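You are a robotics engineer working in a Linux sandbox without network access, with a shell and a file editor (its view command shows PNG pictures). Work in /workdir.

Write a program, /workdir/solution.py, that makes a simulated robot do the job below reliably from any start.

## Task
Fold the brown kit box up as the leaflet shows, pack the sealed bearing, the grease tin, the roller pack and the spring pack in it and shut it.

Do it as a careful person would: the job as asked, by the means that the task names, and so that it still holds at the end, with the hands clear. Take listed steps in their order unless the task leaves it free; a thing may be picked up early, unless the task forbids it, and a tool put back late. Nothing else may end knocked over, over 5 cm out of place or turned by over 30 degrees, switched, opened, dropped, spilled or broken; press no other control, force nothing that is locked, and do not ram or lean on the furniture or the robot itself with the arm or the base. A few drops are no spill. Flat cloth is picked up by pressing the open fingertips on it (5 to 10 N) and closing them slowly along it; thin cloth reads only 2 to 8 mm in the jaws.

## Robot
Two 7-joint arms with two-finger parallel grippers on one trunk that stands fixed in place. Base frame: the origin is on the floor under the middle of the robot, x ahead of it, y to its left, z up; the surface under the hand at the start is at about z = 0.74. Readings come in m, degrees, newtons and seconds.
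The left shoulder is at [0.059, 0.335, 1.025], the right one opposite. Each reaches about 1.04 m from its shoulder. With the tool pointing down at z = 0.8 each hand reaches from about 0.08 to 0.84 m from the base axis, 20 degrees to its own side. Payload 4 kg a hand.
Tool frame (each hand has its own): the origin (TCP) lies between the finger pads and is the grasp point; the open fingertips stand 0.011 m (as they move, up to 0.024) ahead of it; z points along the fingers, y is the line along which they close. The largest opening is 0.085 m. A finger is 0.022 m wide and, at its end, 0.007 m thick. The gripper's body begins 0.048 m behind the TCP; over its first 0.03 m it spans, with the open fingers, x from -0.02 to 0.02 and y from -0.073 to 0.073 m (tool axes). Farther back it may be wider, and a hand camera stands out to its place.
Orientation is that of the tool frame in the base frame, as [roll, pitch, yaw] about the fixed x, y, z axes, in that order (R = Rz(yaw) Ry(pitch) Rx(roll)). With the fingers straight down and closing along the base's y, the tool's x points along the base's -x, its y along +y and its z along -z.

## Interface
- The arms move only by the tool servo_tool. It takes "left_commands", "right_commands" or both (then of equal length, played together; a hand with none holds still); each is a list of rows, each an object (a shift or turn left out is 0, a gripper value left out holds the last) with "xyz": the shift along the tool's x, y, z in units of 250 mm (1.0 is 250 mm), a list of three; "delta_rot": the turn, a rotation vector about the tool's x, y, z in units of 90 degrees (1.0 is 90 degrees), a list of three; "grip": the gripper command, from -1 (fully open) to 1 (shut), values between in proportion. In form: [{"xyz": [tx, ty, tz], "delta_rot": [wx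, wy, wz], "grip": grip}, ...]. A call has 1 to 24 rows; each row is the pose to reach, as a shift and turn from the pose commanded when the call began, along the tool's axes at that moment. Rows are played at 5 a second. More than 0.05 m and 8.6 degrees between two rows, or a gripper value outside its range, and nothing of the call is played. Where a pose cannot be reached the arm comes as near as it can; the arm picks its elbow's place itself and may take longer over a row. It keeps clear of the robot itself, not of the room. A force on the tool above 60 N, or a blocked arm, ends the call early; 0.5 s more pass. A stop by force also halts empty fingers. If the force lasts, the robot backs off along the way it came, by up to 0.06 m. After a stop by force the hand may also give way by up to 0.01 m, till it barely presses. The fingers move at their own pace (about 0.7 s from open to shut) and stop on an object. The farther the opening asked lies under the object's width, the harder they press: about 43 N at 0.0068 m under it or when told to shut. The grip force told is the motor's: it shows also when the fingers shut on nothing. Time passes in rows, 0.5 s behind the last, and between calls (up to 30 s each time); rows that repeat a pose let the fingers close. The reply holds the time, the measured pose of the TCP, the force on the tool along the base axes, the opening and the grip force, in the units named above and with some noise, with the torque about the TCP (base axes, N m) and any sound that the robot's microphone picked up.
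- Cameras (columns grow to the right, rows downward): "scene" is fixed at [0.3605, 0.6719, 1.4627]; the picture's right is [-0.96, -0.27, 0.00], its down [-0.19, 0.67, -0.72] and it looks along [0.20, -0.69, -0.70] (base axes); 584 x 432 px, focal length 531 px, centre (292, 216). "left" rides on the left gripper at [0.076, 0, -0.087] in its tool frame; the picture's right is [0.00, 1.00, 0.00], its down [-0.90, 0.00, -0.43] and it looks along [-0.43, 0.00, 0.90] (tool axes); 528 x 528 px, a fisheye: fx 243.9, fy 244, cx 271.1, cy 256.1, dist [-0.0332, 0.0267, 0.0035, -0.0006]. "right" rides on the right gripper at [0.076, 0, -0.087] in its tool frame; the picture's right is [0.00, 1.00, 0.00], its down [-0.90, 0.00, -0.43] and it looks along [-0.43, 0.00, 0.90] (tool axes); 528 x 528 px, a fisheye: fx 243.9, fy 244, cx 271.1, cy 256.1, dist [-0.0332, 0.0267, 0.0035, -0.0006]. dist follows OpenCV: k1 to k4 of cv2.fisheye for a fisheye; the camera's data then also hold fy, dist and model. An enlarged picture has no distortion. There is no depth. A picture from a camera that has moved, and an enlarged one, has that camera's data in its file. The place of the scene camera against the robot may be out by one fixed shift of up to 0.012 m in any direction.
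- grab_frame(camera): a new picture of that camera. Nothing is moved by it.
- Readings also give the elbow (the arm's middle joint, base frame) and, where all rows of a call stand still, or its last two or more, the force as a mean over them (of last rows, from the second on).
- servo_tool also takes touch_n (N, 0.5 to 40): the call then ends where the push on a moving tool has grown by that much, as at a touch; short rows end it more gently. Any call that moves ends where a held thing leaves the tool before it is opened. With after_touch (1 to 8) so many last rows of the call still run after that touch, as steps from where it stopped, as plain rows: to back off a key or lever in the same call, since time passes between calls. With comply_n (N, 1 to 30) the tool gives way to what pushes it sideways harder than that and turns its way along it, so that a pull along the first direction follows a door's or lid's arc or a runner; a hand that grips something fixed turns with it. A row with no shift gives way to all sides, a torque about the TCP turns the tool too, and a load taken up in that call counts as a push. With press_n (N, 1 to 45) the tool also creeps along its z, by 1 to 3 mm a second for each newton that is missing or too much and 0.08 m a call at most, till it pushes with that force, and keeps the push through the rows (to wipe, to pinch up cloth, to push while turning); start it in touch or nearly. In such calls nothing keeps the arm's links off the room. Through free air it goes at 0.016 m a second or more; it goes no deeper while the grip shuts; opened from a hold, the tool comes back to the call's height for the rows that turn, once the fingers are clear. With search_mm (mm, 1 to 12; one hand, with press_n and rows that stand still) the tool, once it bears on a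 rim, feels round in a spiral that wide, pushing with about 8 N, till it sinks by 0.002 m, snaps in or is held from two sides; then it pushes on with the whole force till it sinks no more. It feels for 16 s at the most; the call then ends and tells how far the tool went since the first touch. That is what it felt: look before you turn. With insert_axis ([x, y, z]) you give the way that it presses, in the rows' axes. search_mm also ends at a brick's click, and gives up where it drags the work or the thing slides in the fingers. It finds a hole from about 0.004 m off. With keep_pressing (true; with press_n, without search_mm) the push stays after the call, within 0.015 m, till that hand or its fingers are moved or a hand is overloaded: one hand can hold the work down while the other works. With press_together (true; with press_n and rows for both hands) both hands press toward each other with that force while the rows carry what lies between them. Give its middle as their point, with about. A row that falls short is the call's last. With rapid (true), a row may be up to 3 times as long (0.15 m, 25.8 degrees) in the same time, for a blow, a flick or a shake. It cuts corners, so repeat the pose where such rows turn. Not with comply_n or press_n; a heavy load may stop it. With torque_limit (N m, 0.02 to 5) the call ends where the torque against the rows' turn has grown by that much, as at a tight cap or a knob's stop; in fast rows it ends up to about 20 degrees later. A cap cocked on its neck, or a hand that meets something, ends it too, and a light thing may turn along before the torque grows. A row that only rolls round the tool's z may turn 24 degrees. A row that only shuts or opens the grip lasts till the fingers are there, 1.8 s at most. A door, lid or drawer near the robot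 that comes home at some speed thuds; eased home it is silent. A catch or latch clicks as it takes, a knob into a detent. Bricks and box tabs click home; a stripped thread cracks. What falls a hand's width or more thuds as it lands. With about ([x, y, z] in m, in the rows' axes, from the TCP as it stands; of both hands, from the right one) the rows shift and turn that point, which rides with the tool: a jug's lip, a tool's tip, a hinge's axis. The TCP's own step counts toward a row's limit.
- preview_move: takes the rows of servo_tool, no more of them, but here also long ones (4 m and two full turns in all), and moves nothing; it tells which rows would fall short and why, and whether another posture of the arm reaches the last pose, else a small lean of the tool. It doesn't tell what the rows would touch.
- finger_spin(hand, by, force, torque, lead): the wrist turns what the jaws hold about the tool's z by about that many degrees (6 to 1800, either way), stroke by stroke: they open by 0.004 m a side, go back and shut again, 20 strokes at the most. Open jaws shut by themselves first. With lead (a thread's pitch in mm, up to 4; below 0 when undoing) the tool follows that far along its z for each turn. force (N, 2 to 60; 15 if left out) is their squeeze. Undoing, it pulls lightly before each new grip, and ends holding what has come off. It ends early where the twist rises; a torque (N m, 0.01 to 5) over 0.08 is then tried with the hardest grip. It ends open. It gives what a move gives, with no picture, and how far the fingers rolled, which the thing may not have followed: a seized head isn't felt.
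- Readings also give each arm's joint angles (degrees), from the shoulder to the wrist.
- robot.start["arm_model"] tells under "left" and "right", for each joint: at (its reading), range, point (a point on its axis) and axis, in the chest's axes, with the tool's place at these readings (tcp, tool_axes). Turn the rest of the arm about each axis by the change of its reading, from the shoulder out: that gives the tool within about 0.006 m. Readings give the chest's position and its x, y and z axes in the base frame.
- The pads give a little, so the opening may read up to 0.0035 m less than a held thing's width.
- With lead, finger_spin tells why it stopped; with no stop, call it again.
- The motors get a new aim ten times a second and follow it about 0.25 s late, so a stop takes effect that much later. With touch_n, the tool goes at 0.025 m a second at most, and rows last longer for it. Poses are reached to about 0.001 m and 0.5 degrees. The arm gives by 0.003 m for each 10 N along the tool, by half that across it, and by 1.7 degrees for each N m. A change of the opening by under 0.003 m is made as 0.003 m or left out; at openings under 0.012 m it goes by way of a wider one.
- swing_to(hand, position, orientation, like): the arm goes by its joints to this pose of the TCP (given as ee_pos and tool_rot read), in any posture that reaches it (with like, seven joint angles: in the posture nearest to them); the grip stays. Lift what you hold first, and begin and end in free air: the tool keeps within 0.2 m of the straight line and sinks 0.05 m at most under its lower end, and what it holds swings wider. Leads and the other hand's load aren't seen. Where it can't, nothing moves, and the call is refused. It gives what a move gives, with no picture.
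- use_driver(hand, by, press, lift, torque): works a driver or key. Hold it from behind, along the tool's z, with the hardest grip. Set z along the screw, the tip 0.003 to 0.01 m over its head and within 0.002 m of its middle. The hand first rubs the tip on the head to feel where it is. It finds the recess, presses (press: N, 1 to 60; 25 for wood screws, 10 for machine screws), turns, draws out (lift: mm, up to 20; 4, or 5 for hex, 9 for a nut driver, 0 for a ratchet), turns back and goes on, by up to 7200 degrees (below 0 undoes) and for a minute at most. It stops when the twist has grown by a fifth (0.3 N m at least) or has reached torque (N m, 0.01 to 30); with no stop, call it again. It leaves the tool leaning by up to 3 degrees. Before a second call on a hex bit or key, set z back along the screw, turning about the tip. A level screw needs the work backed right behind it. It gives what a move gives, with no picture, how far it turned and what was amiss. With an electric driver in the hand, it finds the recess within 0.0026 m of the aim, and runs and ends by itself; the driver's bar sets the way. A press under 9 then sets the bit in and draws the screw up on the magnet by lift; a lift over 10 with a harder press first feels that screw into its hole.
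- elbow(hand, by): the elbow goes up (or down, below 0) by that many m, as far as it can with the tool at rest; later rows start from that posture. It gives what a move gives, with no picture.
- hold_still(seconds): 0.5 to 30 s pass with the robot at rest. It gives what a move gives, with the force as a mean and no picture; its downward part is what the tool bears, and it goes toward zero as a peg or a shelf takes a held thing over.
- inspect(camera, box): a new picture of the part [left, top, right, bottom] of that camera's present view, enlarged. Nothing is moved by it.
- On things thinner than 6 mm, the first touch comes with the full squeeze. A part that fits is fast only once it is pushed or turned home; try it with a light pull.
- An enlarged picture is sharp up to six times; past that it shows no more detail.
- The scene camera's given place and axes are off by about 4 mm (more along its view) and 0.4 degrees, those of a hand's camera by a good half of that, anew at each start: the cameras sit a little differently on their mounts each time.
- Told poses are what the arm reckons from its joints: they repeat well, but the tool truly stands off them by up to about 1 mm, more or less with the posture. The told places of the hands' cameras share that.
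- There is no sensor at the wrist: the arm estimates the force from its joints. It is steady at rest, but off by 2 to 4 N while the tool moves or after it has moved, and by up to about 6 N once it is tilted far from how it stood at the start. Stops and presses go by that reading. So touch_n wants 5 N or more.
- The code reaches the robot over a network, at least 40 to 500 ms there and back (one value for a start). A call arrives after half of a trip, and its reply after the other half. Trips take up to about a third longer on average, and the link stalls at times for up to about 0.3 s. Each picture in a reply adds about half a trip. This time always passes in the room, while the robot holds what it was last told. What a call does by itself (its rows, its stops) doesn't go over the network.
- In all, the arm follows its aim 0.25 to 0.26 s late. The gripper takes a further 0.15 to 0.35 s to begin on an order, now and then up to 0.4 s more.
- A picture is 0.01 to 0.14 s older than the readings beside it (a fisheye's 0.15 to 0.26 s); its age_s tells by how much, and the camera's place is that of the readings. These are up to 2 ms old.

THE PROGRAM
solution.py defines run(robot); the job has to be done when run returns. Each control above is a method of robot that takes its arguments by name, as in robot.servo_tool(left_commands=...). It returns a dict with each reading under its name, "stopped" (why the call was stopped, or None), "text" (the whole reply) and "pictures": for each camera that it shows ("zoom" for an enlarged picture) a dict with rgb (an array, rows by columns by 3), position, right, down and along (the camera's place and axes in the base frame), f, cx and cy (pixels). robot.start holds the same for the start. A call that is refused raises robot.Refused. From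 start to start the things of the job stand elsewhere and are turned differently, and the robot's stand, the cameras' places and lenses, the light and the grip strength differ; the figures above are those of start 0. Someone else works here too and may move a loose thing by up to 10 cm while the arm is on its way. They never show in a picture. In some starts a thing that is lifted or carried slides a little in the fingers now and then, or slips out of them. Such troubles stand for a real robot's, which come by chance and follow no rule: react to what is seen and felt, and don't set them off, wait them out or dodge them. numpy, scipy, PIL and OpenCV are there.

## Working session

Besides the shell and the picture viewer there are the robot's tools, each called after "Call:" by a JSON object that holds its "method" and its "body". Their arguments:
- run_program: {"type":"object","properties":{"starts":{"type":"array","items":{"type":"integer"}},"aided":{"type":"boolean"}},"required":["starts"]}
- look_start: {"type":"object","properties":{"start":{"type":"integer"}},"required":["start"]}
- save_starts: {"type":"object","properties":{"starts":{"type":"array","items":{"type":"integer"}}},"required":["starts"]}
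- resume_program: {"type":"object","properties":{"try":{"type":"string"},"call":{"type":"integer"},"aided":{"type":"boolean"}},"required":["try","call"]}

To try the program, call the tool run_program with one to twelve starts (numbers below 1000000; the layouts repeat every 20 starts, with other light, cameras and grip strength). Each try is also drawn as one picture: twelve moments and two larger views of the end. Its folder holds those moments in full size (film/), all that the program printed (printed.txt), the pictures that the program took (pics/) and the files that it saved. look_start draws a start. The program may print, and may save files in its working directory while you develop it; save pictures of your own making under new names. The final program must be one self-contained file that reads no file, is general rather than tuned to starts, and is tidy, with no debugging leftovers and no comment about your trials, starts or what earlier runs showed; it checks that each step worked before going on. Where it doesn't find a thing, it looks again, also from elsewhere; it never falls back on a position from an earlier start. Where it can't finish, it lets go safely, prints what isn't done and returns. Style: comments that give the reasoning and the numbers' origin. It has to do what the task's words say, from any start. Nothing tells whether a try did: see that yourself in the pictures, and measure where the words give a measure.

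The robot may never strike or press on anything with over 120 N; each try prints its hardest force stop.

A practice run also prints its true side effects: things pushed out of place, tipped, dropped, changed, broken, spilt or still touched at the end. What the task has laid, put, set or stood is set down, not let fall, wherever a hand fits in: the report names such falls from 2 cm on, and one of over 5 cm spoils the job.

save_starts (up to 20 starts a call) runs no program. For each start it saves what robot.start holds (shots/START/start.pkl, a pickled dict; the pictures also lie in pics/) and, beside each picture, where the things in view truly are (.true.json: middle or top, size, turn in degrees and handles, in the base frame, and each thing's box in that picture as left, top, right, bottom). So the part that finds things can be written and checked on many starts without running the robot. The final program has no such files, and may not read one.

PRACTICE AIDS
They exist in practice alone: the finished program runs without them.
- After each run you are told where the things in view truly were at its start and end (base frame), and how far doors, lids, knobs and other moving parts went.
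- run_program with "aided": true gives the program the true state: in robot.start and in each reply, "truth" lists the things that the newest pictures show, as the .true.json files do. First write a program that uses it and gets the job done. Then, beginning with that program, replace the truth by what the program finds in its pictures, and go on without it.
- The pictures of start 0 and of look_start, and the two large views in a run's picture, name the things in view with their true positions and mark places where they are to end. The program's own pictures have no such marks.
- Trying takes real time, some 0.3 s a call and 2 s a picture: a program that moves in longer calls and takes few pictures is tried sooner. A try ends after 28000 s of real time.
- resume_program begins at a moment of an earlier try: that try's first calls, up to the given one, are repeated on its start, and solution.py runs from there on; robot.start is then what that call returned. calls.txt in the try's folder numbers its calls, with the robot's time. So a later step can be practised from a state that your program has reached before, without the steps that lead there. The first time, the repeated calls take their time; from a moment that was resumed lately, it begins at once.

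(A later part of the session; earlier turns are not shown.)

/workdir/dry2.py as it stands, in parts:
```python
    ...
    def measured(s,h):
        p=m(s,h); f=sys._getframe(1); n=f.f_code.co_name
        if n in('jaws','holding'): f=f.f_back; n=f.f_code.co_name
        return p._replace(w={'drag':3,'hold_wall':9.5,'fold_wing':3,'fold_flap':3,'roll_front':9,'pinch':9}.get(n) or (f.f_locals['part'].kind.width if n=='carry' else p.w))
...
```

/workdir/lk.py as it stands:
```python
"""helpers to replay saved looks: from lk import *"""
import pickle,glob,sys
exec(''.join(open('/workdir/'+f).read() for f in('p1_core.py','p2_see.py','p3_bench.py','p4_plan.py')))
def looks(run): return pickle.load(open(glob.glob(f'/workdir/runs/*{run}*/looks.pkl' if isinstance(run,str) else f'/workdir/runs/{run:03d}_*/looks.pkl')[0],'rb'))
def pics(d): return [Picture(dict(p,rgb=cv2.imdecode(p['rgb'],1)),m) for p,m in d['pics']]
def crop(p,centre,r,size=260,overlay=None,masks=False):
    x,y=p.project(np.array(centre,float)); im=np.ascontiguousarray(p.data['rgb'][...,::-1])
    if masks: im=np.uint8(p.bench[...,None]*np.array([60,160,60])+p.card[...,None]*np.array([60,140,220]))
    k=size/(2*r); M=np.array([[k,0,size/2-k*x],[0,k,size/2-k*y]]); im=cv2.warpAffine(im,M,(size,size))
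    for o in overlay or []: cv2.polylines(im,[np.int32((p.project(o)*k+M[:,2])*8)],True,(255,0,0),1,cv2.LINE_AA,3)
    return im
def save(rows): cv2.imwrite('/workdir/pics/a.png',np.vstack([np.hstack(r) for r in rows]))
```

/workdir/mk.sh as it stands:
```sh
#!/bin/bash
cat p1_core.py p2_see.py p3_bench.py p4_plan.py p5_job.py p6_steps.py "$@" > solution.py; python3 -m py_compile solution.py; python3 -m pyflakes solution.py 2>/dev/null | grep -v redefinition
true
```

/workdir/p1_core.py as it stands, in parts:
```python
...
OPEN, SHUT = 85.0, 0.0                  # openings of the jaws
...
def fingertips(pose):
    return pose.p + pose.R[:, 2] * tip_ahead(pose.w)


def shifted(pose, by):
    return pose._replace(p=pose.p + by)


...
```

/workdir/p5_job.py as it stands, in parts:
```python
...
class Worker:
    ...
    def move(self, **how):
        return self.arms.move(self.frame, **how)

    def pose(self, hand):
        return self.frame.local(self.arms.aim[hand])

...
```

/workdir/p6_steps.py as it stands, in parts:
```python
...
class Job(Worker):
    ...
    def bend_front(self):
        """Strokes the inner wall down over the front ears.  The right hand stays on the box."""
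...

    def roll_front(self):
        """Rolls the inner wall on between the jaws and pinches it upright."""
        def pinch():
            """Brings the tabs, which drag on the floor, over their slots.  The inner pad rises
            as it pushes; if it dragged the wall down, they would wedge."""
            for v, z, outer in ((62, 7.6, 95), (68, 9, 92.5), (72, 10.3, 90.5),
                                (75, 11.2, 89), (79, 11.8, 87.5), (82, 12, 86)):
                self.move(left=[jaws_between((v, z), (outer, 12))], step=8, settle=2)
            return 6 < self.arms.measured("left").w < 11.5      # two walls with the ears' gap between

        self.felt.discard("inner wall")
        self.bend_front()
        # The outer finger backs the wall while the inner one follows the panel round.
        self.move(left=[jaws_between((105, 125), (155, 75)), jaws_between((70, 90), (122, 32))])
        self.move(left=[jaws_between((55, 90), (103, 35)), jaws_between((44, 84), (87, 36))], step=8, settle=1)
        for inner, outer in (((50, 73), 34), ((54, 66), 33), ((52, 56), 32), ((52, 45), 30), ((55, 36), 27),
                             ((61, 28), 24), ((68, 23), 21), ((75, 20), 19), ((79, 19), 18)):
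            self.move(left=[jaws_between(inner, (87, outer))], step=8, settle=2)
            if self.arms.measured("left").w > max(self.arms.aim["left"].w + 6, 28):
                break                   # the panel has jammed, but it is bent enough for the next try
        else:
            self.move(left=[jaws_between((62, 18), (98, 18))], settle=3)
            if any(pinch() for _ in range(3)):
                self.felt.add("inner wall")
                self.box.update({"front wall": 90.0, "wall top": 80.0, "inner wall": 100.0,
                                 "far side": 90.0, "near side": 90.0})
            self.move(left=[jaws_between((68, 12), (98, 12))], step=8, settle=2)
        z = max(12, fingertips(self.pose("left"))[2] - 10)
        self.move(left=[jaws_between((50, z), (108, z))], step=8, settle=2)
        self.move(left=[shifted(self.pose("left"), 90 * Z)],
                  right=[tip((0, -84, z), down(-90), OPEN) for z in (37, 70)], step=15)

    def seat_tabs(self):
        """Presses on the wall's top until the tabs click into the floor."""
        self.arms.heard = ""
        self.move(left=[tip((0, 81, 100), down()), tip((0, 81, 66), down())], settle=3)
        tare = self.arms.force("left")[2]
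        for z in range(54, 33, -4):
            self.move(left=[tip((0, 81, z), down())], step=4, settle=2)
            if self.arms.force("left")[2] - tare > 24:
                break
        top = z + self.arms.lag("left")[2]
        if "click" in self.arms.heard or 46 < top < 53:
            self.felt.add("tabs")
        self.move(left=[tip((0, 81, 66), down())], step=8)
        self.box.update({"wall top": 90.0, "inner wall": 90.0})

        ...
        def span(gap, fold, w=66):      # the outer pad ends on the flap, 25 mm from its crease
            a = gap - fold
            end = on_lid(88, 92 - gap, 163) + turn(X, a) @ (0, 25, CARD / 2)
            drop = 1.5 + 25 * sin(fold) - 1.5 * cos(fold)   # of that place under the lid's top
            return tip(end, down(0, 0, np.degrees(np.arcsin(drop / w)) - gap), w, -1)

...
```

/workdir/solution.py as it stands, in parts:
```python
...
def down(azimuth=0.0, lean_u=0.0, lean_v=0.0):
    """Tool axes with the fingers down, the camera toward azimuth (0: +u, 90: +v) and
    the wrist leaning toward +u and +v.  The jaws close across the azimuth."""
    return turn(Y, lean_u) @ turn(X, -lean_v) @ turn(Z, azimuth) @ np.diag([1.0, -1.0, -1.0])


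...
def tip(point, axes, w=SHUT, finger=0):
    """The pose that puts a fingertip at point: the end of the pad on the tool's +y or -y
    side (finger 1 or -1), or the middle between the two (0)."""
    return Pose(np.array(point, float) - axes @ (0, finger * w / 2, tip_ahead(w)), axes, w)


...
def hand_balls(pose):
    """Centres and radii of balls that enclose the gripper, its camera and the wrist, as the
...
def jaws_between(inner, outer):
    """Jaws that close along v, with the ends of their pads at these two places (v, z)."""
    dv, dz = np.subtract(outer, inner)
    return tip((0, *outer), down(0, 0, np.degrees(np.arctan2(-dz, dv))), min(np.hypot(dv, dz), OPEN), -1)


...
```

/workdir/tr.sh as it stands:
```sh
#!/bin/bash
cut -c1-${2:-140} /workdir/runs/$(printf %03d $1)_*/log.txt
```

View /workdir/pics/a.png

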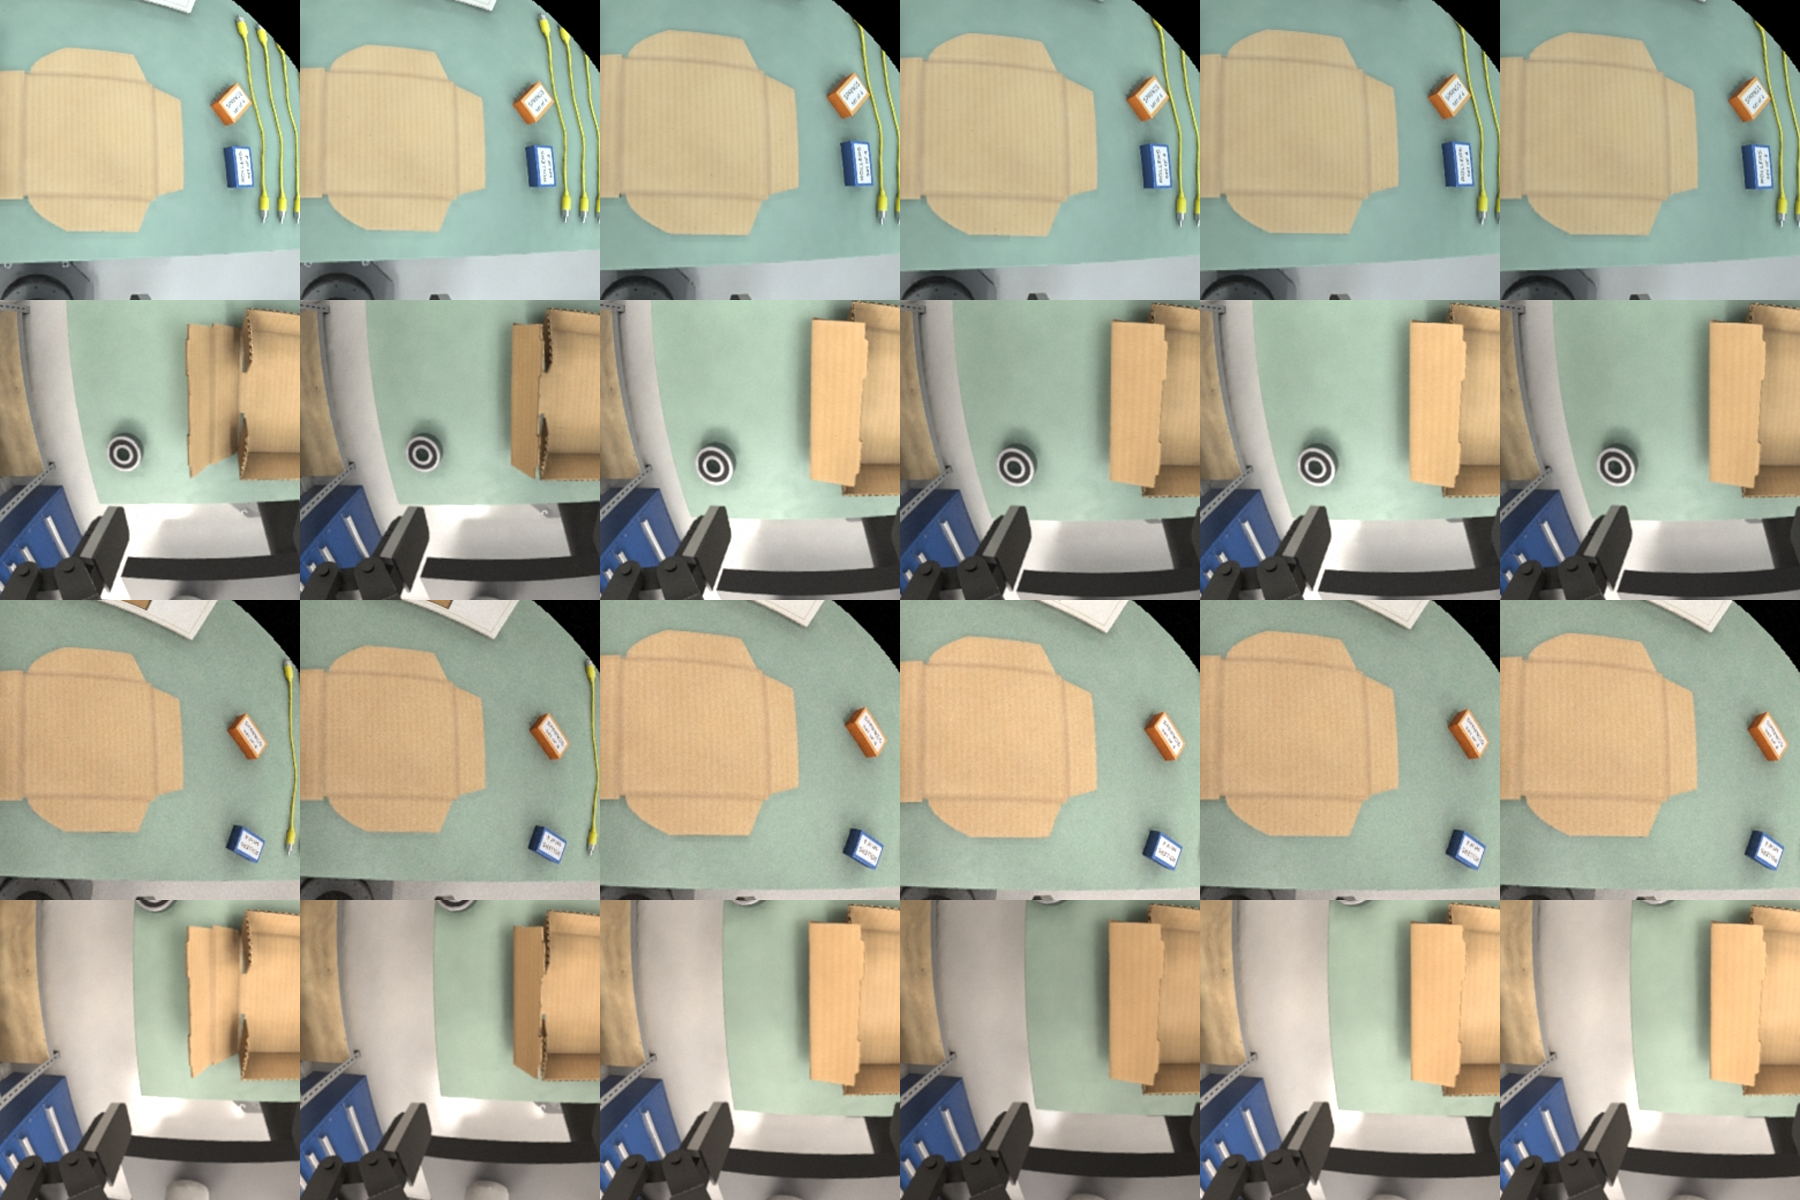

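```bash
cd /workdir && python3 mkres.py 079_start106 16 '_TRACE.extend(["front wall","wall top","inner wall","far side"])
_show("held",("left","right","scene"))
_log(self.frame.local(self.arms.measured("left")).p, self.arms.measured("left").w, self.frame.local(fingertips(self.arms.measured("left"))))
self.arms.aim["left"]=self.arms.aim["left"]._replace(w=4.0)
for z in (12,10,8,6):
    self.move(left=[jaws_between((82, z), (86, z))], step=8, settle=2); _log(self.arms.measured("left").w, self.arms.lag("left").round(1))
self.move(left=[jaws_between((68, 8), (98, 8))], step=8, settle=2)
self.move(left=[jaws_between((50, 12), (108, 12))], step=8, settle=2)
self.move(left=[shifted(self.pose("left"), 90 * Z)], right=[tip((0, -84, z), down(-90), OPEN) for z in (37, 70)], step=15)
self.look()'
```

```text
resume at call 236
```

Call:
{"method": "resume_program", "body": {"try": "078_start106", "call": 264, "aided": true}}

```text
start 106: the program ran to its end; ended at 635 s after 26 calls; force stops 0; side effects: none; picture: runs/080_start106/film.png
truly, at the start (base frame, m): brown kit box middle [0.527, 0.156, 0.741], turned 164.0 degrees; sealed bearing middle [0.448, 0.379, 0.749], turned 118.0 degrees; brown kit box inside top [0.526, 0.154, 0.743], turned 164.0 degrees; grease tin middle [0.733, 0.276, 0.75], turned -156.0 degrees; roller pack middle [0.476, -0.294, 0.751], turned 5.0 degrees; spring pack middle [0.422, -0.21, 0.751], turned -53.0 degrees; brown kit box inner wall middle [0.573, 0.316, 0.741], turned to 0.0 degrees (shut 90.0, open 0.0); brown kit box wall top middle [0.565, 0.289, 0.741], turned to -0.0 degrees (shut 90.0, open 0.0); brown kit box front wall middle [0.557, 0.263, 0.741], turned to -0.0 degrees (shut 90.0, open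 0.0); brown kit box left front ear middle [0.66, 0.235, 0.741], turned to -0.0 degrees (shut 90.0, open 0.0); brown kit box right front ear middle [0.456, 0.293, 0.741], turned to -0.0 degrees (shut 90.0, open 0.0); brown kit box left side middle [0.629, 0.126, 0.741], turned to 0.0 degrees (shut 90.0, open 0.0); brown kit box right side middle [0.425, 0.185, 0.741], turned to 0.0 degrees (shut 90.0, open 0.0); brown kit box lid flap middle [0.439, -0.151, 0.741], turned to 0.0 degrees (shut 90.0, open 0.0); brown kit box lid middle [0.467, -0.053, 0.741], turned to 0.0 degrees (shut 90.0, open 0.0); brown kit box right lid wing middle [0.374, -0.03, 0.741], turned to 0.0 degrees (shut 90.0, open 0.0)
truly, at the end (base frame, m): brown kit box middle [0.517, 0.137, 0.741], turned 177.0 degrees; sealed bearing middle [0.448, 0.379, 0.749], turned 118.0 degrees; brown kit box inside top [0.517, 0.135, 0.743], turned 177.0 degrees; grease tin middle [0.733, 0.276, 0.75], turned -156.0 degrees; roller pack middle [0.476, -0.294, 0.751], turned 5.0 degrees; spring pack middle [0.567, -0.29, 0.751], turned -48.0 degrees; brown kit box inner wall middle [0.521, 0.233, 0.796], turned to 70.2 degrees (shut 90.0, open 0.0); brown kit box wall top middle [0.522, 0.255, 0.783], turned to 35.5 degrees (shut 90.0, open 0.0); brown kit box right front ear middle [0.459, 0.223, 0.774], turned to 89.4 degrees (shut 90.0, open 0.0); brown kit box front wall middle [0.522, 0.239, 0.76], turned to 49.9 degrees (shut 90.0, open 0.0); brown kit box right back ear middle [0.449, 0.055, 0.774], turned to 86.7 degrees (shut 90.0, open 0.0); brown kit box left front ear middle [0.583, 0.217, 0.775], turned to 89.5 degrees (shut 90.0, open 0.0); brown kit box right lid wing middle [0.411, -0.079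, 0.742], turned to 0.0 degrees (shut 90.0, open 0.0); brown kit box right side middle [0.427, 0.141, 0.765], turned to 70.2 degrees (shut 90.0, open 0.0); brown kit box back wall middle [0.512, 0.026, 0.742], turned to 0.0 degrees (shut 90.0, open 0.0); brown kit box left side middle [0.607, 0.133, 0.765], turned to 69.6 degrees (shut 90.0, open 0.0)
truly, parts that move: brown kit box inner wall turns from 90 (shut) to 0 (open) degrees: 0 at the start, 0 to 120.7 on the way, 70.2 at the end; brown kit box wall top turns from 90 (shut) to 0 (open) degrees: -0 at the start, -0 to 69.4 on the way, 35.5 at the end; brown kit box front wall turns from 90 (shut) to 0 (open) degrees: -0 at the start, -0 to 97.3 on the way, 49.9 at the end; brown kit box left front ear turns from 90 (shut) to 0 (open) degrees: -0 at the start, -0 to 172 on the way, 89.5 at the end; brown kit box right front ear turns from 90 (shut) to 0 (open) degrees: -0 at the start, -1 to 172 on the way, 89.4 at the end; brown kit box left side turns from 90 (shut) to 0 (open) degrees: 0 at the start, 0 to 133.3 on the way, 69.6 at the end; brown kit box right side turns from 90 (shut) to 0 (open) degrees: 0 at the start, 0 to 134.6 on the way, 70.2 at the end; brown kit box lid flap turns from 90 (shut) to 0 (open) degrees: 0 at the start, 0 to 0 on the way, 0 at the end
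The box is folded, packed and shut.
```

```bash
cd /workdir && ./tr.sh 80
```

```text
  T start (0.1,1.9,-0.5)  l[ 1 -3 -2] r[1 1 6]
  T held (0.1,1.9,-0.5) F=90 T=60 I=119 Fs=92 l[ 1 -3 -2] r[1 1 6]
[-0.43101086 83.61980275 35.5       ] 9.5 [-0.42982494 83.95592576 11.42837668]
  T 0 (0.1,1.9,-0.5) F=90 T=60 I=120 Fs=92 l[-1 -2 -3] r[1 1 7]
10.1 [-0.4  0.9 -0.6]
  T 0 (0.1,1.9,-0.5) F=90 T=60 I=119 Fs=92 l[-1  2 -2] r[2 0 6]
9.5 [0.2 0.6 0. ]
  T 0 (0.1,1.9,-0.5) F=90 T=60 I=119 Fs=92 l[ 1 -2 -1] r[2 1 6]
9.5 [-0.3  0.6  0.2]
  T 0 (0.1,1.9,-0.5) F=90 T=61 I=119 Fs=92 l[ 1 -1 -1] r[2 1 6]
9.5 [-0.1  0.9  0.3]
  T 0 (0.1,1.9,-0.5) F=89 T=55 I=108 Fs=92 l[-1 -2  0] r[2 1 6]
  T 0 (0.1,1.9,-0.5) F=65 T=36 I=71 Fs=92 l[0 0 1] r[1 0 6]
  T 0 (0.1,1.9,-0.5) F=50 T=36 I=70 Fs=90 l[ 0 -1 -1] r[1 2 6]
  T 1 (0.1,1.9,-0.5) F=50 T=36 I=70 Fs=70 l[ 0 -1 -1] r[ 1  0 -1]
#0 c26 t633 _resumed/look (518,136,-2) err(0.6,-1.1,0.5) F=50/50 T=42/36 I=42/70 Fs=71/70 Ff=93/90 Fb=99/88 Ns=71/70 Nf=95/89 Nb=95/87 
```

```bash
cd /workdir; python3 mkres.py 079_start106 16 '_TRACE.extend(["front wall","wall top","inner wall","far side"])
_show("held",("left","right","scene"))
self.jaws("left",SHUT)
for z in (12,10,8,6):
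    self.move(left=[tip((0,83.5,z),down())], step=8, settle=2); _log(self.arms.measured("left").w, self.arms.reply["left_grip_force"], self.arms.lag("left").round(1))
self.move(left=[jaws_between((68, 8), (98, 8))], step=8, settle=2)
self.move(left=[jaws_between((50, 12), (108, 12))], step=8, settle=2)
self.move(left=[shifted(self.pose("left"), 90 * Z)], right=[tip((0, -84, z), down(-90), OPEN) for z in (37, 70)], step=15)
self.look()'
```

```text
resume at call 236
```

Call:
{"method": "resume_program", "body": {"try": "078_start106", "call": 264, "aided": true}}

```text
start 106: the program ran to its end; ended at 637 s after 27 calls; force stops 0; side effects: none; picture: runs/081_start106/film.png
truly, at the start (base frame, m): brown kit box middle [0.527, 0.156, 0.741], turned 164.0 degrees; sealed bearing middle [0.448, 0.379, 0.749], turned 118.0 degrees; brown kit box inside top [0.526, 0.154, 0.743], turned 164.0 degrees; grease tin middle [0.733, 0.276, 0.75], turned -156.0 degrees; roller pack middle [0.476, -0.294, 0.751], turned 5.0 degrees; spring pack middle [0.422, -0.21, 0.751], turned -53.0 degrees; brown kit box inner wall middle [0.573, 0.316, 0.741], turned to 0.0 degrees (shut 90.0, open 0.0); brown kit box wall top middle [0.565, 0.289, 0.741], turned to -0.0 degrees (shut 90.0, open 0.0); brown kit box front wall middle [0.557, 0.263, 0.741], turned to -0.0 degrees (shut 90.0, open 0.0); brown kit box left front ear middle [0.66, 0.235, 0.741], turned to -0.0 degrees (shut 90.0, open 0.0); brown kit box right front ear middle [0.456, 0.293, 0.741], turned to -0.0 degrees (shut 90.0, open 0.0); brown kit box left side middle [0.629, 0.126, 0.741], turned to 0.0 degrees (shut 90.0, open 0.0); brown kit box right side middle [0.425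, 0.185, 0.741], turned to 0.0 degrees (shut 90.0, open 0.0); brown kit box lid flap middle [0.439, -0.151, 0.741], turned to 0.0 degrees (shut 90.0, open 0.0); brown kit box lid middle [0.467, -0.053, 0.741], turned to 0.0 degrees (shut 90.0, open 0.0); brown kit box right lid wing middle [0.374, -0.03, 0.741], turned to 0.0 degrees (shut 90.0, open 0.0)
truly, at the end (base frame, m): brown kit box middle [0.517, 0.136, 0.741], turned 177.0 degrees; sealed bearing middle [0.448, 0.379, 0.749], turned 118.0 degrees; brown kit box inside top [0.517, 0.134, 0.743], turned 177.0 degrees; grease tin middle [0.733, 0.276, 0.75], turned -156.0 degrees; roller pack middle [0.476, -0.294, 0.751], turned 5.0 degrees; spring pack middle [0.567, -0.29, 0.751], turned -48.0 degrees; brown kit box inner wall middle [0.522, 0.233, 0.796], turned to 70.1 degrees (shut 90.0, open 0.0); brown kit box wall top middle [0.523, 0.254, 0.783], turned to 35.5 degrees (shut 90.0, open 0.0); brown kit box right front ear middle [0.459, 0.222, 0.774], turned to 89.4 degrees (shut 90.0, open 0.0); brown kit box front wall middle [0.522, 0.238, 0.76], turned to 49.9 degrees (shut 90.0, open 0.0); brown kit box right back ear middle [0.45, 0.055, 0.774], turned to 87.7 degrees (shut 90.0, open 0.0); brown kit box left front ear middle [0.584, 0.217, 0.775], turned to 89.5 degrees (shut 90.0, open 0.0); brown kit box right lid wing middle [0.411, -0.08, 0.742], turned to 0.0 degrees (shut 90.0, open 0.0); brown kit box right side middle [0.427, 0.14, 0.765], turned to 70.2 degrees (shut 90.0, open 0.0); brown kit box back wall middle [0.512, 0.025, 0.742], turned to 0.0 degrees (shut 90.0, open 0.0); brown kit box left side middle [0.607, 0.132, 0.765], turned to 69.6 degrees (shut 90.0, open 0.0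)
truly, parts that move: brown kit box inner wall turns from 90 (shut) to 0 (open) degrees: 0 at the start, 0 to 119.9 on the way, 70.1 at the end; brown kit box wall top turns from 90 (shut) to 0 (open) degrees: -0 at the start, -0 to 60.8 on the way, 35.5 at the end; brown kit box front wall turns from 90 (shut) to 0 (open) degrees: -0 at the start, -0 to 90.5 on the way, 49.9 at the end; brown kit box left front ear turns from 90 (shut) to 0 (open) degrees: -0 at the start, -0 to 90 on the way, 89.5 at the end; brown kit box right front ear turns from 90 (shut) to 0 (open) degrees: -0 at the start, -0 to 89.4 on the way, 89.4 at the end; brown kit box left side turns from 90 (shut) to 0 (open) degrees: 0 at the start, 0 to 91.9 on the way, 69.6 at the end; brown kit box right side turns from 90 (shut) to 0 (open) degrees: 0 at the start, 0 to 91.9 on the way, 70.2 at the end; brown kit box lid flap turns from 90 (shut) to 0 (open) degrees: 0 at the start, 0 to 0 on the way, 0 at the end
The box is folded, packed and shut.
```

```bash
cd /workdir && ./tr.sh 81
```

```text
  T start (0.1,1.9,-0.5)  l[ 1 -3 -2] r[1 1 6]
  T held (0.1,1.9,-0.5) F=90 T=60 I=119 Fs=92 l[ 1 -3 -2] r[1 1 6]
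  T 0 (0.1,1.9,-0.5) F=90 T=60 I=119 Fs=92 l[-1 -3 -7] r[2 0 7]
9.5 35.7 [-0.2  0.6 -0.7]
  T 0 (0.1,0.9,-0.2) F=90 T=60 I=119 Fs=92 l[ 0 -1 -4] r[2 0 6]
9.5 35.3 [-0.5  0.7 -0.8]
  T 0 (0.1,0.9,-0.5) F=90 T=61 I=119 Fs=92 l[ 1 -2 -2] r[2 1 7]
9.2 35.7 [ 0.2  0.6 -0.4]
  T 0 (0.1,0.9,-0.5) F=90 T=61 I=119 Fs=92 l[ 0 -1 -4] r[2 0 6]
9.2 36.1 [0.2 0.7 0.6]
  T 0 (0.1,0.9,-0.5) F=89 T=56 I=108 Fs=92 l[ 0 -4  2] r[2 1 6]
  T 0 (0.1,0.9,-0.5) F=64 T=36 I=70 Fs=92 l[2 0 0] r[1 0 6]
  T 0 (0.1,0.9,-0.5) F=50 T=36 I=70 Fs=90 l[ 1 -1  1] r[ 0 -1  6]
  T 1 (0.1,0.9,-0.5) F=50 T=36 I=70 Fs=70 l[ 1 -1  1] r[ 0  0 -2]
#0 c27 t635 _resumed/look (518,135,-2) err(0.9,-0.9,0.5) F=50/50 T=42/36 I=43/70 Fs=71/70 Ff=93/90 Fb=99/89 Ns=71/70 Nf=95/89 Nb=95/88 
```

```bash
cd /workdir && sed -n 1,125p p4_plan.py; cat dry2.py | head -70
```

```text
# ------------------------------------------------------------------ poses at the box, and room for them

def on_lid(back, lid, along, off=0.0, u=0.0):
    """The point so far along the lid and off its inner face, for these angles of the back
    wall's and the lid's creases."""
    slope = back + lid
    return np.array([u, -86.5 - 49 * cos(back) - along * cos(slope) + off * sin(slope),
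                     1.5 + 49 * sin(back) + along * sin(slope) + off * cos(slope)])


def wing_grip(s, back, lid, fold, w, short=0.0):
    """Jaws on the wing of side s, 20 mm from its crease, or so far short of that.  They come
    from the lid's free end along the crease, turned 6 degrees outward to pass the flap, so
    that rolling the wrist folds the wing."""
    along, inward = np.array([0, -cos(60), sin(60)]), np.array([0, sin(60), cos(60)])
    wing = s * cos(fold) * X + sin(fold) * inward
    z, x = -(along * cos(6) + wing * sin(6)), s * (wing * cos(6) - along * sin(6))
    return tip(on_lid(back, lid, 128, u=s * 77) + 20 * wing - short * z, np.column_stack([x, np.cross(z, x), z]), w)


def wing_pusher(s, u, back, lid, off):
    """A shut finger beside the wing of side s.  It has to cross the wing's edge, nearly upright:
    pushing on the slanting face would only wedge the lid forward.  So the wrists lean forward
    while the lid lies back, and lean apart only as they come close."""
    lean_u, lean_v = np.interp(u, (84, 100), (13, 4)), np.interp(back + lid, (70, 110), (0, -20))
    return tip(on_lid(back, lid, 105, off, s * u), down(0, s * lean_u, lean_v + 20 * (s < 0)))


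WRIST = 309.0                           # how far the wrist joint lies behind the TCP, by the arm's model


def hand_balls(pose):
    """Centres and radii of balls that enclose the gripper, its camera and the wrist, as the
    other hand's camera shows them."""
    t, y = tip_ahead(pose.w), pose.w / 2
    balls = [(0, 0, -80, 34), (0, 0, -105, 39), (0, 0, -135, 40), (82, 0, -100, 27), (55, 0, -122, 18),
             (-42, 0, -112, 26)] + [(0, 0, z, 42) for z in range(-165, -290, -40)]
    for s in (1, -1):
        balls += [(x, s * (y + 3.5), t - z, 7) for x in (-5, 5) for z in (7, 24)]
        balls += [(0, s * (y + 11), t - 42, 15), (0, s * (0.75 * y + 24), t - 62, 16),
                  (0, s * (0.35 * y + 44), -72, 18), (56, s * 20, -157, 30)]
    balls = np.array(balls + [(0, 0, -WRIST, 52)], float)
    return pose.p + balls[:, :3] @ pose.R.T, balls[:, 3]


SHOULDER = {"left": np.array([59.0, 335, 285]), "right": np.array([59.0, -335, 285])}


def overreach(hand, wrist):
    """How far the wrist lies outside its good range.  The upper arm measures 421 mm and the forearm
    314, so the elbow is stretched at 735 mm from the shoulder and doubled up at 245.  The upper arm
    also keeps 12 degrees off the vertical, where the shoulder would wind round to its stop."""
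    distance, from_above = (np.linalg.norm(wrist - SHOULDER[hand] - z * Z, axis=-1) for z in (0, 421))
    return np.max([distance - 715, 280 - distance, 400 - from_above, 0 * distance], 0)


def within_reach(hand, pose):
    """The pose, leaning about its fingertips as little as it takes to bring the wrist into range."""
    point = fingertips(pose)
    outward = (point - SHOULDER[hand]) * (1, 1, 0)
    across = np.cross(Z, outward / np.linalg.norm(outward))
    leans = (tip(point, turn(across, a) @ pose.R, pose.w) for a in sorted(range(-30, 31), key=abs))
    return min(leans, key=lambda lean: overreach(hand, lean.p - WRIST * lean.R[:, 2]))


def intrusion(bench, centres, radii):
    """How far balls reach into tall things.  The leaflet leans back by 20 degrees, and
    nothing on the bench is higher than its 270 mm."""
    height = centres[..., 2]
    depth = radii + 12 - look_up(bench.clear_of_tall, centres) - height * sin(20)
    return np.maximum(depth * (height - radii < 280), 0).max(-1)


def patch(u, v):
    """Points 16 mm apart or less that cover a rectangle of the bench."""
    return with_z(np.stack(np.meshgrid(*(np.linspace(a, b, int(np.ceil((b - a) / 16)) + 1) for a, b in (u, v))),
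                           -1).reshape(-1, 2), 0)


# What a stage of the job needs: the hands' outermost poses, the ground that the card covers,
# the ground that fingers sweep, and the ground where a part could not be picked up.
Needs = namedtuple("Needs", "poses card fingers shadow")
LID_GROUND = np.vstack([patch((-117, 117), (-290, -140)), patch((-70, 70), (-338, -290))])
LID_NEEDS = Needs(
    [("right", tip((0, -365, 14), down(0, 0, -45))), ("right", tip((0, -110, 36), down(0, 0, -30))),
     ("right", tip((60, -113, 26), down(-90), 44)), ("left", tip((15, 83, 22), down(0, 15), 40))]
    + [("right", wing_grip(s, back, 0, 0, 70, short)) for s in SIDE for back, short in ((28, 87), (60, 0))]
    + [("right" if s > 0 else "left", wing_pusher(s, *stop))
       for s in SIDE for stop in ((130, 40, 18, 17), (82, 40, 18, 29), (82, 90, 62, 29))],
    np.vstack([patch((-85, 85), (-140, 88)), LID_GROUND]),
    patch((-20, 20), (-385, -338)),
    np.vstack([patch((-115, 115), (-140, 125)), patch((-150, 150), (-375, -140))]))
TRAY_NEEDS = Needs(
    [("left", tip((s * 137, 0, 0), down(90, s * 3), OPEN, s)) for s in SIDE]
    + [("left", tip((140, 0, 15), down(90, 3))), ("left", tip((0, 200, 3), down(0, 0, 30), 34, -1)),
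       ("right", tip((40, 0, 3), down(0, 10, -35))), ("left", tip((123, 97, 26), down(90), 44, -1)),
       ("right", tip((123, -97, 26), down(-90), 44, 1))],
    np.vstack([patch((-129, 129), (-140, 142)), patch((-78, 78), (142, 191)), LID_GROUND]),
    np.vstack([patch((-165, 165), (-16, 16)), patch((-20, 20), (191, 235))]),
    np.zeros((0, 3)))


def in_the_way(parts, ground):
    return [part for part in parts if np.linalg.norm(ground[:, :2] - part[1:3], axis=1).min() < part.kind.radius + 8]


def ground_needed(now, place, stages):
    """The ground that the box sweeps on its way from now to place, and that the stages need there."""
    return np.vstack([now.toward(place, share).world(stages[0].card) for share in np.linspace(0.125, 1, 8)]
                     + [place.world(np.vstack(needs[2:])) for needs in stages])


def place_cost(bench, now, place, stages):
    """What speaks against doing the stages with the box at place, in mm of dragging it."""
    flaws = 0.0
    for needs, weight in zip(stages, (1, 0.2)):     # the box can be moved again for a later stage
        for hand, pose in needs.poses:
            centres, radii = hand_balls(pose)
            centres = place.world(centres)
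            flaws += weight * (overreach(hand, centres[-1]) + intrusion(bench, centres, radii))
        flaws += weight * max(0, 8 - look_up(bench.clear, place.world(needs.fingers)).min())
    swept = np.vstack([now.toward(place, share).world(stages[0].card) for share in (0.25, 0.5, 0.75, 1)])
    flaws += max(0, min(8, look_up(bench.clear, now.world(stages[0].card)).min()) - look_up(bench.clear, swept).min())
"""kinematic dry run of solution.py (built with dev.py) on the stored layouts"""
import sys,os,glob,pickle,json,traceback,numpy as np,dry
from multiprocessing import Pool
def one(i):
    G={'__name__':'sol'}; src=open('/workdir/solution.py').read().replace("open('log.txt'",f"open('/tmp/log{i}.txt'").replace("open('moves.txt'",f"open('/tmp/moves{i}.txt'").replace("open('looks.pkl'","open('/tmp/looks.pkl'").replace("if g<-8: raise","if 0: raise")
    exec(compile(src,'solution.py','exec'),G); g=type('g',(),G)
    if glob.glob(f'views/{i}.pkl'): D=[d for d in pickle.load(open(f'views/{i}.pkl','rb')) if d['cam']!='scene' and d['tag'] in('start','survey')]
    else: S=pickle.load(open(f'shots/{i}/start.pkl','rb')); D=[dict(cam=h,pic=S['pictures'][h]) for h in g.HANDS]
    P=[g.Picture(d['pic'],np.zeros(6)) for d in D]; box=g.refine(g.find_blank(P),P)[0]; B=g.Bench(P,box,[]); T={}
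    for f in glob.glob(f'shots/{i}/pics/*.true.json'):
        for t in json.load(open(f))['things']: T[t['name']]=t
    B.parts=[g.Part(g.PACK if 'pack' in k else g.ROUND,t['centre'][0]*1000,t['centre'][1]*1000,t['yaw']) for k,t in T.items() if k.split()[0] in('sealed','grease','roller','spring')]
    near=g.distance_from(g.covered([g.part_points(p,0) for p in B.parts]))<45; B.clear=np.where(near,50,B.clear)
    G.update(find_blank=lambda p:box,refine=lambda b,*a,**k:(b,999),misfit=lambda *a:0,track=lambda b,*a:b,Bench=lambda *a:B,PartFinder=lambda *a:type("F",(),dict(confirm=lambda s,e:e))())
    g.Worker.read=g.Worker.pictures=lambda s,*h:[type('P',(),dict(bench=0,at=lambda *a:np.zeros(1),project=lambda *a:0))()]
    c=g.Worker.carry
    def carry(s,part,target,floor=0):
        r=c(s,part,target,floor); B.parts=[p._replace(x=target.x,y=target.y,yaw=target.yaw) if p is part else p for p in B.parts]; return r
    g.Worker.carry=carry; m=g.Arms.measured
    def measured(s,h):
        p=m(s,h); f=sys._getframe(1); n=f.f_code.co_name
        if n in('jaws','holding'): f=f.f_back; n=f.f_code.co_name
        return p._replace(w={'drag':3,'hold_wall':9.5,'fold_wing':3,'fold_flap':3,'roll_front':9,'pinch':9}.get(n) or (f.f_locals['part'].kind.width if n=='carry' else p.w))
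    g.Arms.measured=measured
    g.Arms.force=lambda s,h: np.array([0,0,4*max(0,3+11*abs(s.aim[h].R[2,0])+7*abs(s.aim[h].R[2,1])-(s.aim[h].p+s.aim[h].R[:,2]*24)[2])])
    f0=g.Arms.force; g.Arms.force=lambda s,h: np.array([9.*(h=="right")*(abs(g._J[0].frame.local(g.fingertips(s.aim[h]))[0])<90),0,0]) if sys._getframe(1).f_code.co_name=="tuck_wings" else f0(s,h)
    st=g.Job.seat_tabs
    def seat(s): st(s); s.felt.add("tabs")
    g.Job.seat_tabs=seat
    class R(dry.Dry):
        def note(s,kind,val):
            st=[f for f in traceback.extract_stack() if f.filename=='solution.py' and f.name not in('move','_mv','f','lower','jaws','go','<lambda>')]
            if 'leaflet' in kind or 'bench' in kind: return
            k=(kind,f'{st[-1].name}:{st[-1].lineno}');s.issues[k]=max(s.issues.get(k,-1e9),round(val))
    r=R(i); G['run'](r); L=open(f'/tmp/log{i}.txt').read().split('\n')
    return f"{i} t{r.t:.0f} calls {r.calls} "+'; '.join(f'{k[0]}@{k[1]}={v}' for k,v in r.issues.items())+' '.join(sorted({l.strip() for l in L if 'GAP' in l}))
with Pool(2) as p: print('\n'.join(p.map(one,list(map(int,sys.argv[1:])))))
```

```bash
cd /workdir && ./mk.sh && python3 - <<'E'
from solution import *
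L=jaws_between((82,12),(86,12))
def gap(a,b):
    (a,ra),(b,rb)=hand_balls(a),hand_balls(b); return (np.linalg.norm(a[:,None]-b,axis=2)-ra[:,None]-rb).min()
for u in (-45,-55,-62):
  for az in (-90,):
    print(u,az,[(lu,lv,round(gap(L._replace(w=10),tip((u,81,45),down(az,lu,lv)))),round(gap(L._replace(w=30),tip((u,81,100),down(az,lu,lv))))) for lu,lv in ((-20,0),(-25,0),(-30,0),(-20,-15),(-25,-15),(-15,-25),(-20,-25),(-10,-30))])
E
```

```text
-45 -90 [(-20, 0, -37, -32), (-25, 0, -39, -29), (-30, 0, -31, -25), (-20, -15, -15, -24), (-25, -15, -16, -23), (-15, -25, -7, -19), (-20, -25, -2, -18), (-10, -30, -5, -15)]
-55 -90 [(-20, 0, -38, -23), (-25, 0, -30, -19), (-30, 0, -21, -16), (-20, -15, -16, -19), (-25, -15, -14, -16), (-15, -25, -1, -16), (-20, -25, 0, -14), (-10, -30, 1, -14)]
-62 -90 [(-20, 0, -32, -16), (-25, 0, -23, -13), (-30, 0, -14, -9), (-20, -15, -14, -13), (-25, -15, -10, -10), (-15, -25, 0, -11), (-20, -25, 1, -9), (-10, -30, 4, -11)]
```

```bash
cd /workdir && python3 - <<'E'
from solution import *
def gap(a,b):
    (a,ra),(b,rb)=hand_balls(a),hand_balls(b); return (np.linalg.norm(a[:,None]-b,axis=2)-ra[:,None]-rb).min()
for ul,ll in ((0,10),(0,15),(15,15),(25,10),(30,0),(40,0)):
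  L=tip((ul,83,14),down(0,ll),10)
  for u in (-55,):
    print(ul,ll,u,[(lu,lv,round(gap(L._replace(w=10),tip((u,81,45),down(-90,lu,lv)))),round(gap(L._replace(w=30),tip((u,81,80),down(-90,lu,lv))))) for lu,lv in ((-15,0),(-20,0),(-25,0),(-20,-10),(-20,-15),(-15,-20),(-25,-15))])
E
```

```text
0 10 -55 [(-15, 0, -23, -10), (-20, 0, -15, -5), (-25, 0, -6, 1), (-20, -10, -10, -3), (-20, -15, -5, -1), (-15, -20, -3, -3), (-25, -15, 2, 4)]
0 15 -55 [(-15, 0, -11, -2), (-20, 0, -2, 6), (-25, 0, 7, 13), (-20, -10, 1, 8), (-20, -15, 5, 10), (-15, -20, 4, 7), (-25, -15, 12, 15)]
15 15 -55 [(-15, 0, 4, 11), (-20, 0, 12, 19), (-25, 0, 22, 28), (-20, -10, 15, 21), (-20, -15, 18, 22), (-15, -20, 15, 17), (-25, -15, 26, 30)]
25 10 -55 [(-15, 0, 1, 9), (-20, 0, 10, 17), (-25, 0, 19, 25), (-20, -10, 13, 19), (-20, -15, 16, 21), (-15, -20, 13, 16), (-25, -15, 24, 27)]
30 0 -55 [(-15, 0, -19, -6), (-20, 0, -10, 0), (-25, 0, 0, 6), (-20, -10, -5, 1), (-20, -15, -1, 3), (-15, -20, -1, 1), (-25, -15, 6, 8)]
40 0 -55 [(-15, 0, -9, 4), (-20, 0, 0, 10), (-25, 0, 10, 16), (-20, -10, 4, 11), (-20, -15, 7, 12), (-15, -20, 5, 9), (-25, -15, 15, 18)]
```

```bash
cd /workdir && cat ed.py && python3 - <<'E'
from ed import *
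span('p6_steps.py','    def roll_front(self):','    def seat_tabs(self):','''    def roll_front(self):
        """Rolls the inner wall on between the jaws and pinches it upright."""
        def roll():
            """The outer finger backs the wall while the inner one follows the panel round."""
            self.move(left=[jaws_between((105, 125), (155, 75)), jaws_between((70, 90), (122, 32))])
            self.move(left=[jaws_between((55, 90), (103, 35)), jaws_between((44, 84), (87, 36))], step=8, settle=1)
            for inner, outer in (((50, 73), 34), ((54, 66), 33), ((52, 56), 32), ((52, 45), 30), ((55, 36), 27),
                                 ((61, 28), 24), ((68, 23), 21), ((75, 20), 19), ((79, 19), 18)):
                self.move(left=[jaws_between(inner, (87, outer))], step=8, settle=2)
                if self.arms.measured("left").w > max(self.arms.aim["left"].w + 6, 28):
                    return False        # the panel has jammed, but it is bent enough for the next try
            self.move(left=[jaws_between((62, 18), (98, 18))], settle=3)
            return True

        def pinch():
            """Brings the tabs, which drag on the floor, over their slots.  The inner pad rises
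            as it pushes; if it dragged the wall down, they would wedge."""
            for v, z, outer in ((62, 7.6, 95), (68, 9, 92.5), (72, 10.3, 90.5),
                                (75, 11.2, 89), (79, 11.8, 87.5), (82, 12, 86)):
                self.move(left=[jaws_between((v, z), (outer, 12))], step=8, settle=2)
            return 6 < self.arms.measured("left").w < 11.5      # two walls with the ears' gap between

        self.felt.discard("inner wall")
        self.bend_front()
        off_ears = [tip((0, -84, z), down(-90), OPEN) for z in (37, 70)]
        if roll() and any(pinch() for _ in range(3)):
            self.catch_tabs(off_ears)
            self.felt.add("inner wall")
            self.box.update({"front wall": 90.0, "wall top": 88.0, "inner wall": 92.0,
                             "far side": 90.0, "near side": 90.0})
        else:
            z = max(12, fingertips(self.pose("left"))[2] - 10)
            self.move(left=[jaws_between((50, z), (108, z))], step=8, settle=2)
            self.move(left=[shifted(self.pose("left"), 90 * Z)], right=off_ears, step=15)

    def catch_tabs(self, off_ears):
        """The two creases share the roll unevenly, which leaves the tabs up to 3 mm above their slots.
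        So the left hand leans aside, holding without a squeeze, and the right presses the wall down."""
        def jaws(w, z=16):
            return tip((15, 83.3, z), down(0, 15), w)

        def finger(v, z):
            return tip((-55, v, z), down(-90, -22, -12))

        self.jaws("left", 14)
        self.move(left=[jaws(14), jaws(10)], step=8, settle=2)
        self.move(right=off_ears, step=15)
        self.move(right=[finger(-20, 100), finger(81, 80)])
        self.move(right=[finger(81, 47)], step=4, settle=3)     # 8 mm past the wall's top: 20 N
        self.move(right=[finger(81, 80)], step=15)
        self.move(left=[jaws(40)], right=[finger(-60, 110)], settle=2)
        self.move(left=[jaws(40, 100)], step=15)

''')
E
python3 mkres.py 079_start106 16 '_TRACE.extend(["front wall","wall top","inner wall","far side"])
self.look()
self.roll_front()
self.look(*front)
self.seat_tabs(); _log(self.felt)
self.look(*front)'; grep -n "def \|^class" dry.py
```

```text
def sub(f,a,b,n=1):
    s=open('/workdir/'+f).read(); assert s.count(a)>=1,(f,a[:60]); open('/workdir/'+f,'w').write(s.replace(a,b) if n==0 else s.replace(a,b,n))
def span(f,a,z,b):
    s=open('/workdir/'+f).read(); i=s.index(a); j=s.index(z,i); open('/workdir/'+f,'w').write(s[:i]+b+s[j:])
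resume at call 236
5:def rv(a,t):
7:class Arm:
8:    def __init__(s,m,chest):
11:    def fk(s,q):
16:    def ik(s,p,R,q=None,n=12,null=0.03):
25:class Dry:
28:    def __init__(s,i):
34:    def reply(s):
39:    def note(s,kind,val):
42:    def check(s,h,err):
57:    def servo_tool(s,**kw):
70:    def swing_to(s,hand,position,orientation,like=None):
73:    def grab_frame(s,**k): return s.reply()
```

Call:
{"method": "resume_program", "body": {"try": "078_start106", "call": 239, "aided": true}}

```text
start 106: the program ran to its end; ended at 707 s after 117 calls; force stops 0; side effects: none; picture: runs/082_start106/film.png
truly, at the start (base frame, m): brown kit box middle [0.527, 0.156, 0.741], turned 164.0 degrees; sealed bearing middle [0.448, 0.379, 0.749], turned 118.0 degrees; brown kit box inside top [0.526, 0.154, 0.743], turned 164.0 degrees; grease tin middle [0.733, 0.276, 0.75], turned -156.0 degrees; roller pack middle [0.476, -0.294, 0.751], turned 5.0 degrees; spring pack middle [0.422, -0.21, 0.751], turned -53.0 degrees; brown kit box inner wall middle [0.573, 0.316, 0.741], turned to 0.0 degrees (shut 90.0, open 0.0); brown kit box wall top middle [0.565, 0.289, 0.741], turned to -0.0 degrees (shut 90.0, open 0.0); brown kit box front wall middle [0.557, 0.263, 0.741], turned to -0.0 degrees (shut 90.0, open 0.0); brown kit box left front ear middle [0.66, 0.235, 0.741], turned to -0.0 degrees (shut 90.0, open 0.0); brown kit box right front ear middle [0.456, 0.293, 0.741], turned to -0.0 degrees (shut 90.0, open 0.0); brown kit box left side middle [0.629, 0.126, 0.741], turned to 0.0 degrees (shut 90.0, open 0.0); brown kit box right side middle [0.425, 0.185, 0.741], turned to 0.0 degrees (shut 90.0, open 0.0); brown kit box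 lid flap middle [0.439, -0.151, 0.741], turned to 0.0 degrees (shut 90.0, open 0.0); brown kit box lid middle [0.467, -0.053, 0.741], turned to 0.0 degrees (shut 90.0, open 0.0); brown kit box right lid wing middle [0.374, -0.03, 0.741], turned to 0.0 degrees (shut 90.0, open 0.0)
truly, at the end (base frame, m): brown kit box middle [0.528, 0.145, 0.742], turned 176.0 degrees; sealed bearing middle [0.448, 0.379, 0.749], turned 118.0 degrees; brown kit box inside top [0.528, 0.143, 0.743], turned 176.0 degrees; grease tin middle [0.733, 0.276, 0.75], turned -156.0 degrees; roller pack middle [0.476, -0.294, 0.751], turned 5.0 degrees; spring pack middle [0.567, -0.29, 0.751], turned -48.0 degrees; brown kit box inner wall middle [0.535, 0.242, 0.796], turned to 71.5 degrees (shut 90.0, open 0.0); brown kit box wall top middle [0.536, 0.263, 0.783], turned to 33.8 degrees (shut 90.0, open 0.0); brown kit box right front ear middle [0.472, 0.231, 0.774], turned to 92.9 degrees (shut 90.0, open 0.0); brown kit box front wall middle [0.535, 0.247, 0.76], turned to 50.0 degrees (shut 90.0, open 0.0); brown kit box right back ear middle [0.458, 0.066, 0.774], turned to 88.6 degrees (shut 90.0, open 0.0); brown kit box left front ear middle [0.596, 0.222, 0.775], turned to 93.1 degrees (shut 90.0, open 0.0); brown kit box right lid wing middle [0.416, -0.068, 0.742], turned to 0.0 degrees (shut 90.0, open 0.0); brown kit box right side middle [0.438, 0.152, 0.765], turned to 70.2 degrees (shut 90.0, open 0.0); brown kit box back wall middle [0.52, 0.034, 0.742], turned to -0.1 degrees (shut 90.0, open 0.0); brown kit box left side middle [0.618, 0.138, 0.765], turned to 69.3 degrees (shut 90.0, open 0.0)
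truly, parts that move: brown kit box inner wall turns from 90 (shut) to 0 (open) degrees: 0 at the start, 0 to 120.9 on the way, 71.5 at the end; brown kit box wall top turns from 90 (shut) to 0 (open) degrees: -0 at the start, -0 to 69.4 on the way, 33.8 at the end; brown kit box front wall turns from 90 (shut) to 0 (open) degrees: -0 at the start, -0 to 97.3 on the way, 50 at the end; brown kit box left front ear turns from 90 (shut) to 0 (open) degrees: -0 at the start, -0 to 172 on the way, 93.1 at the end; brown kit box right front ear turns from 90 (shut) to 0 (open) degrees: -0 at the start, -1 to 172 on the way, 92.9 at the end; brown kit box left side turns from 90 (shut) to 0 (open) degrees: 0 at the start, 0 to 133.3 on the way, 69.3 at the end; brown kit box right side turns from 90 (shut) to 0 (open) degrees: 0 at the start, 0 to 134.6 on the way, 70.2 at the end; brown kit box lid flap turns from 90 (shut) to 0 (open) degrees: 0 at the start, 0 to 0 on the way, 0 at the end
The box is folded, packed and shut.
```

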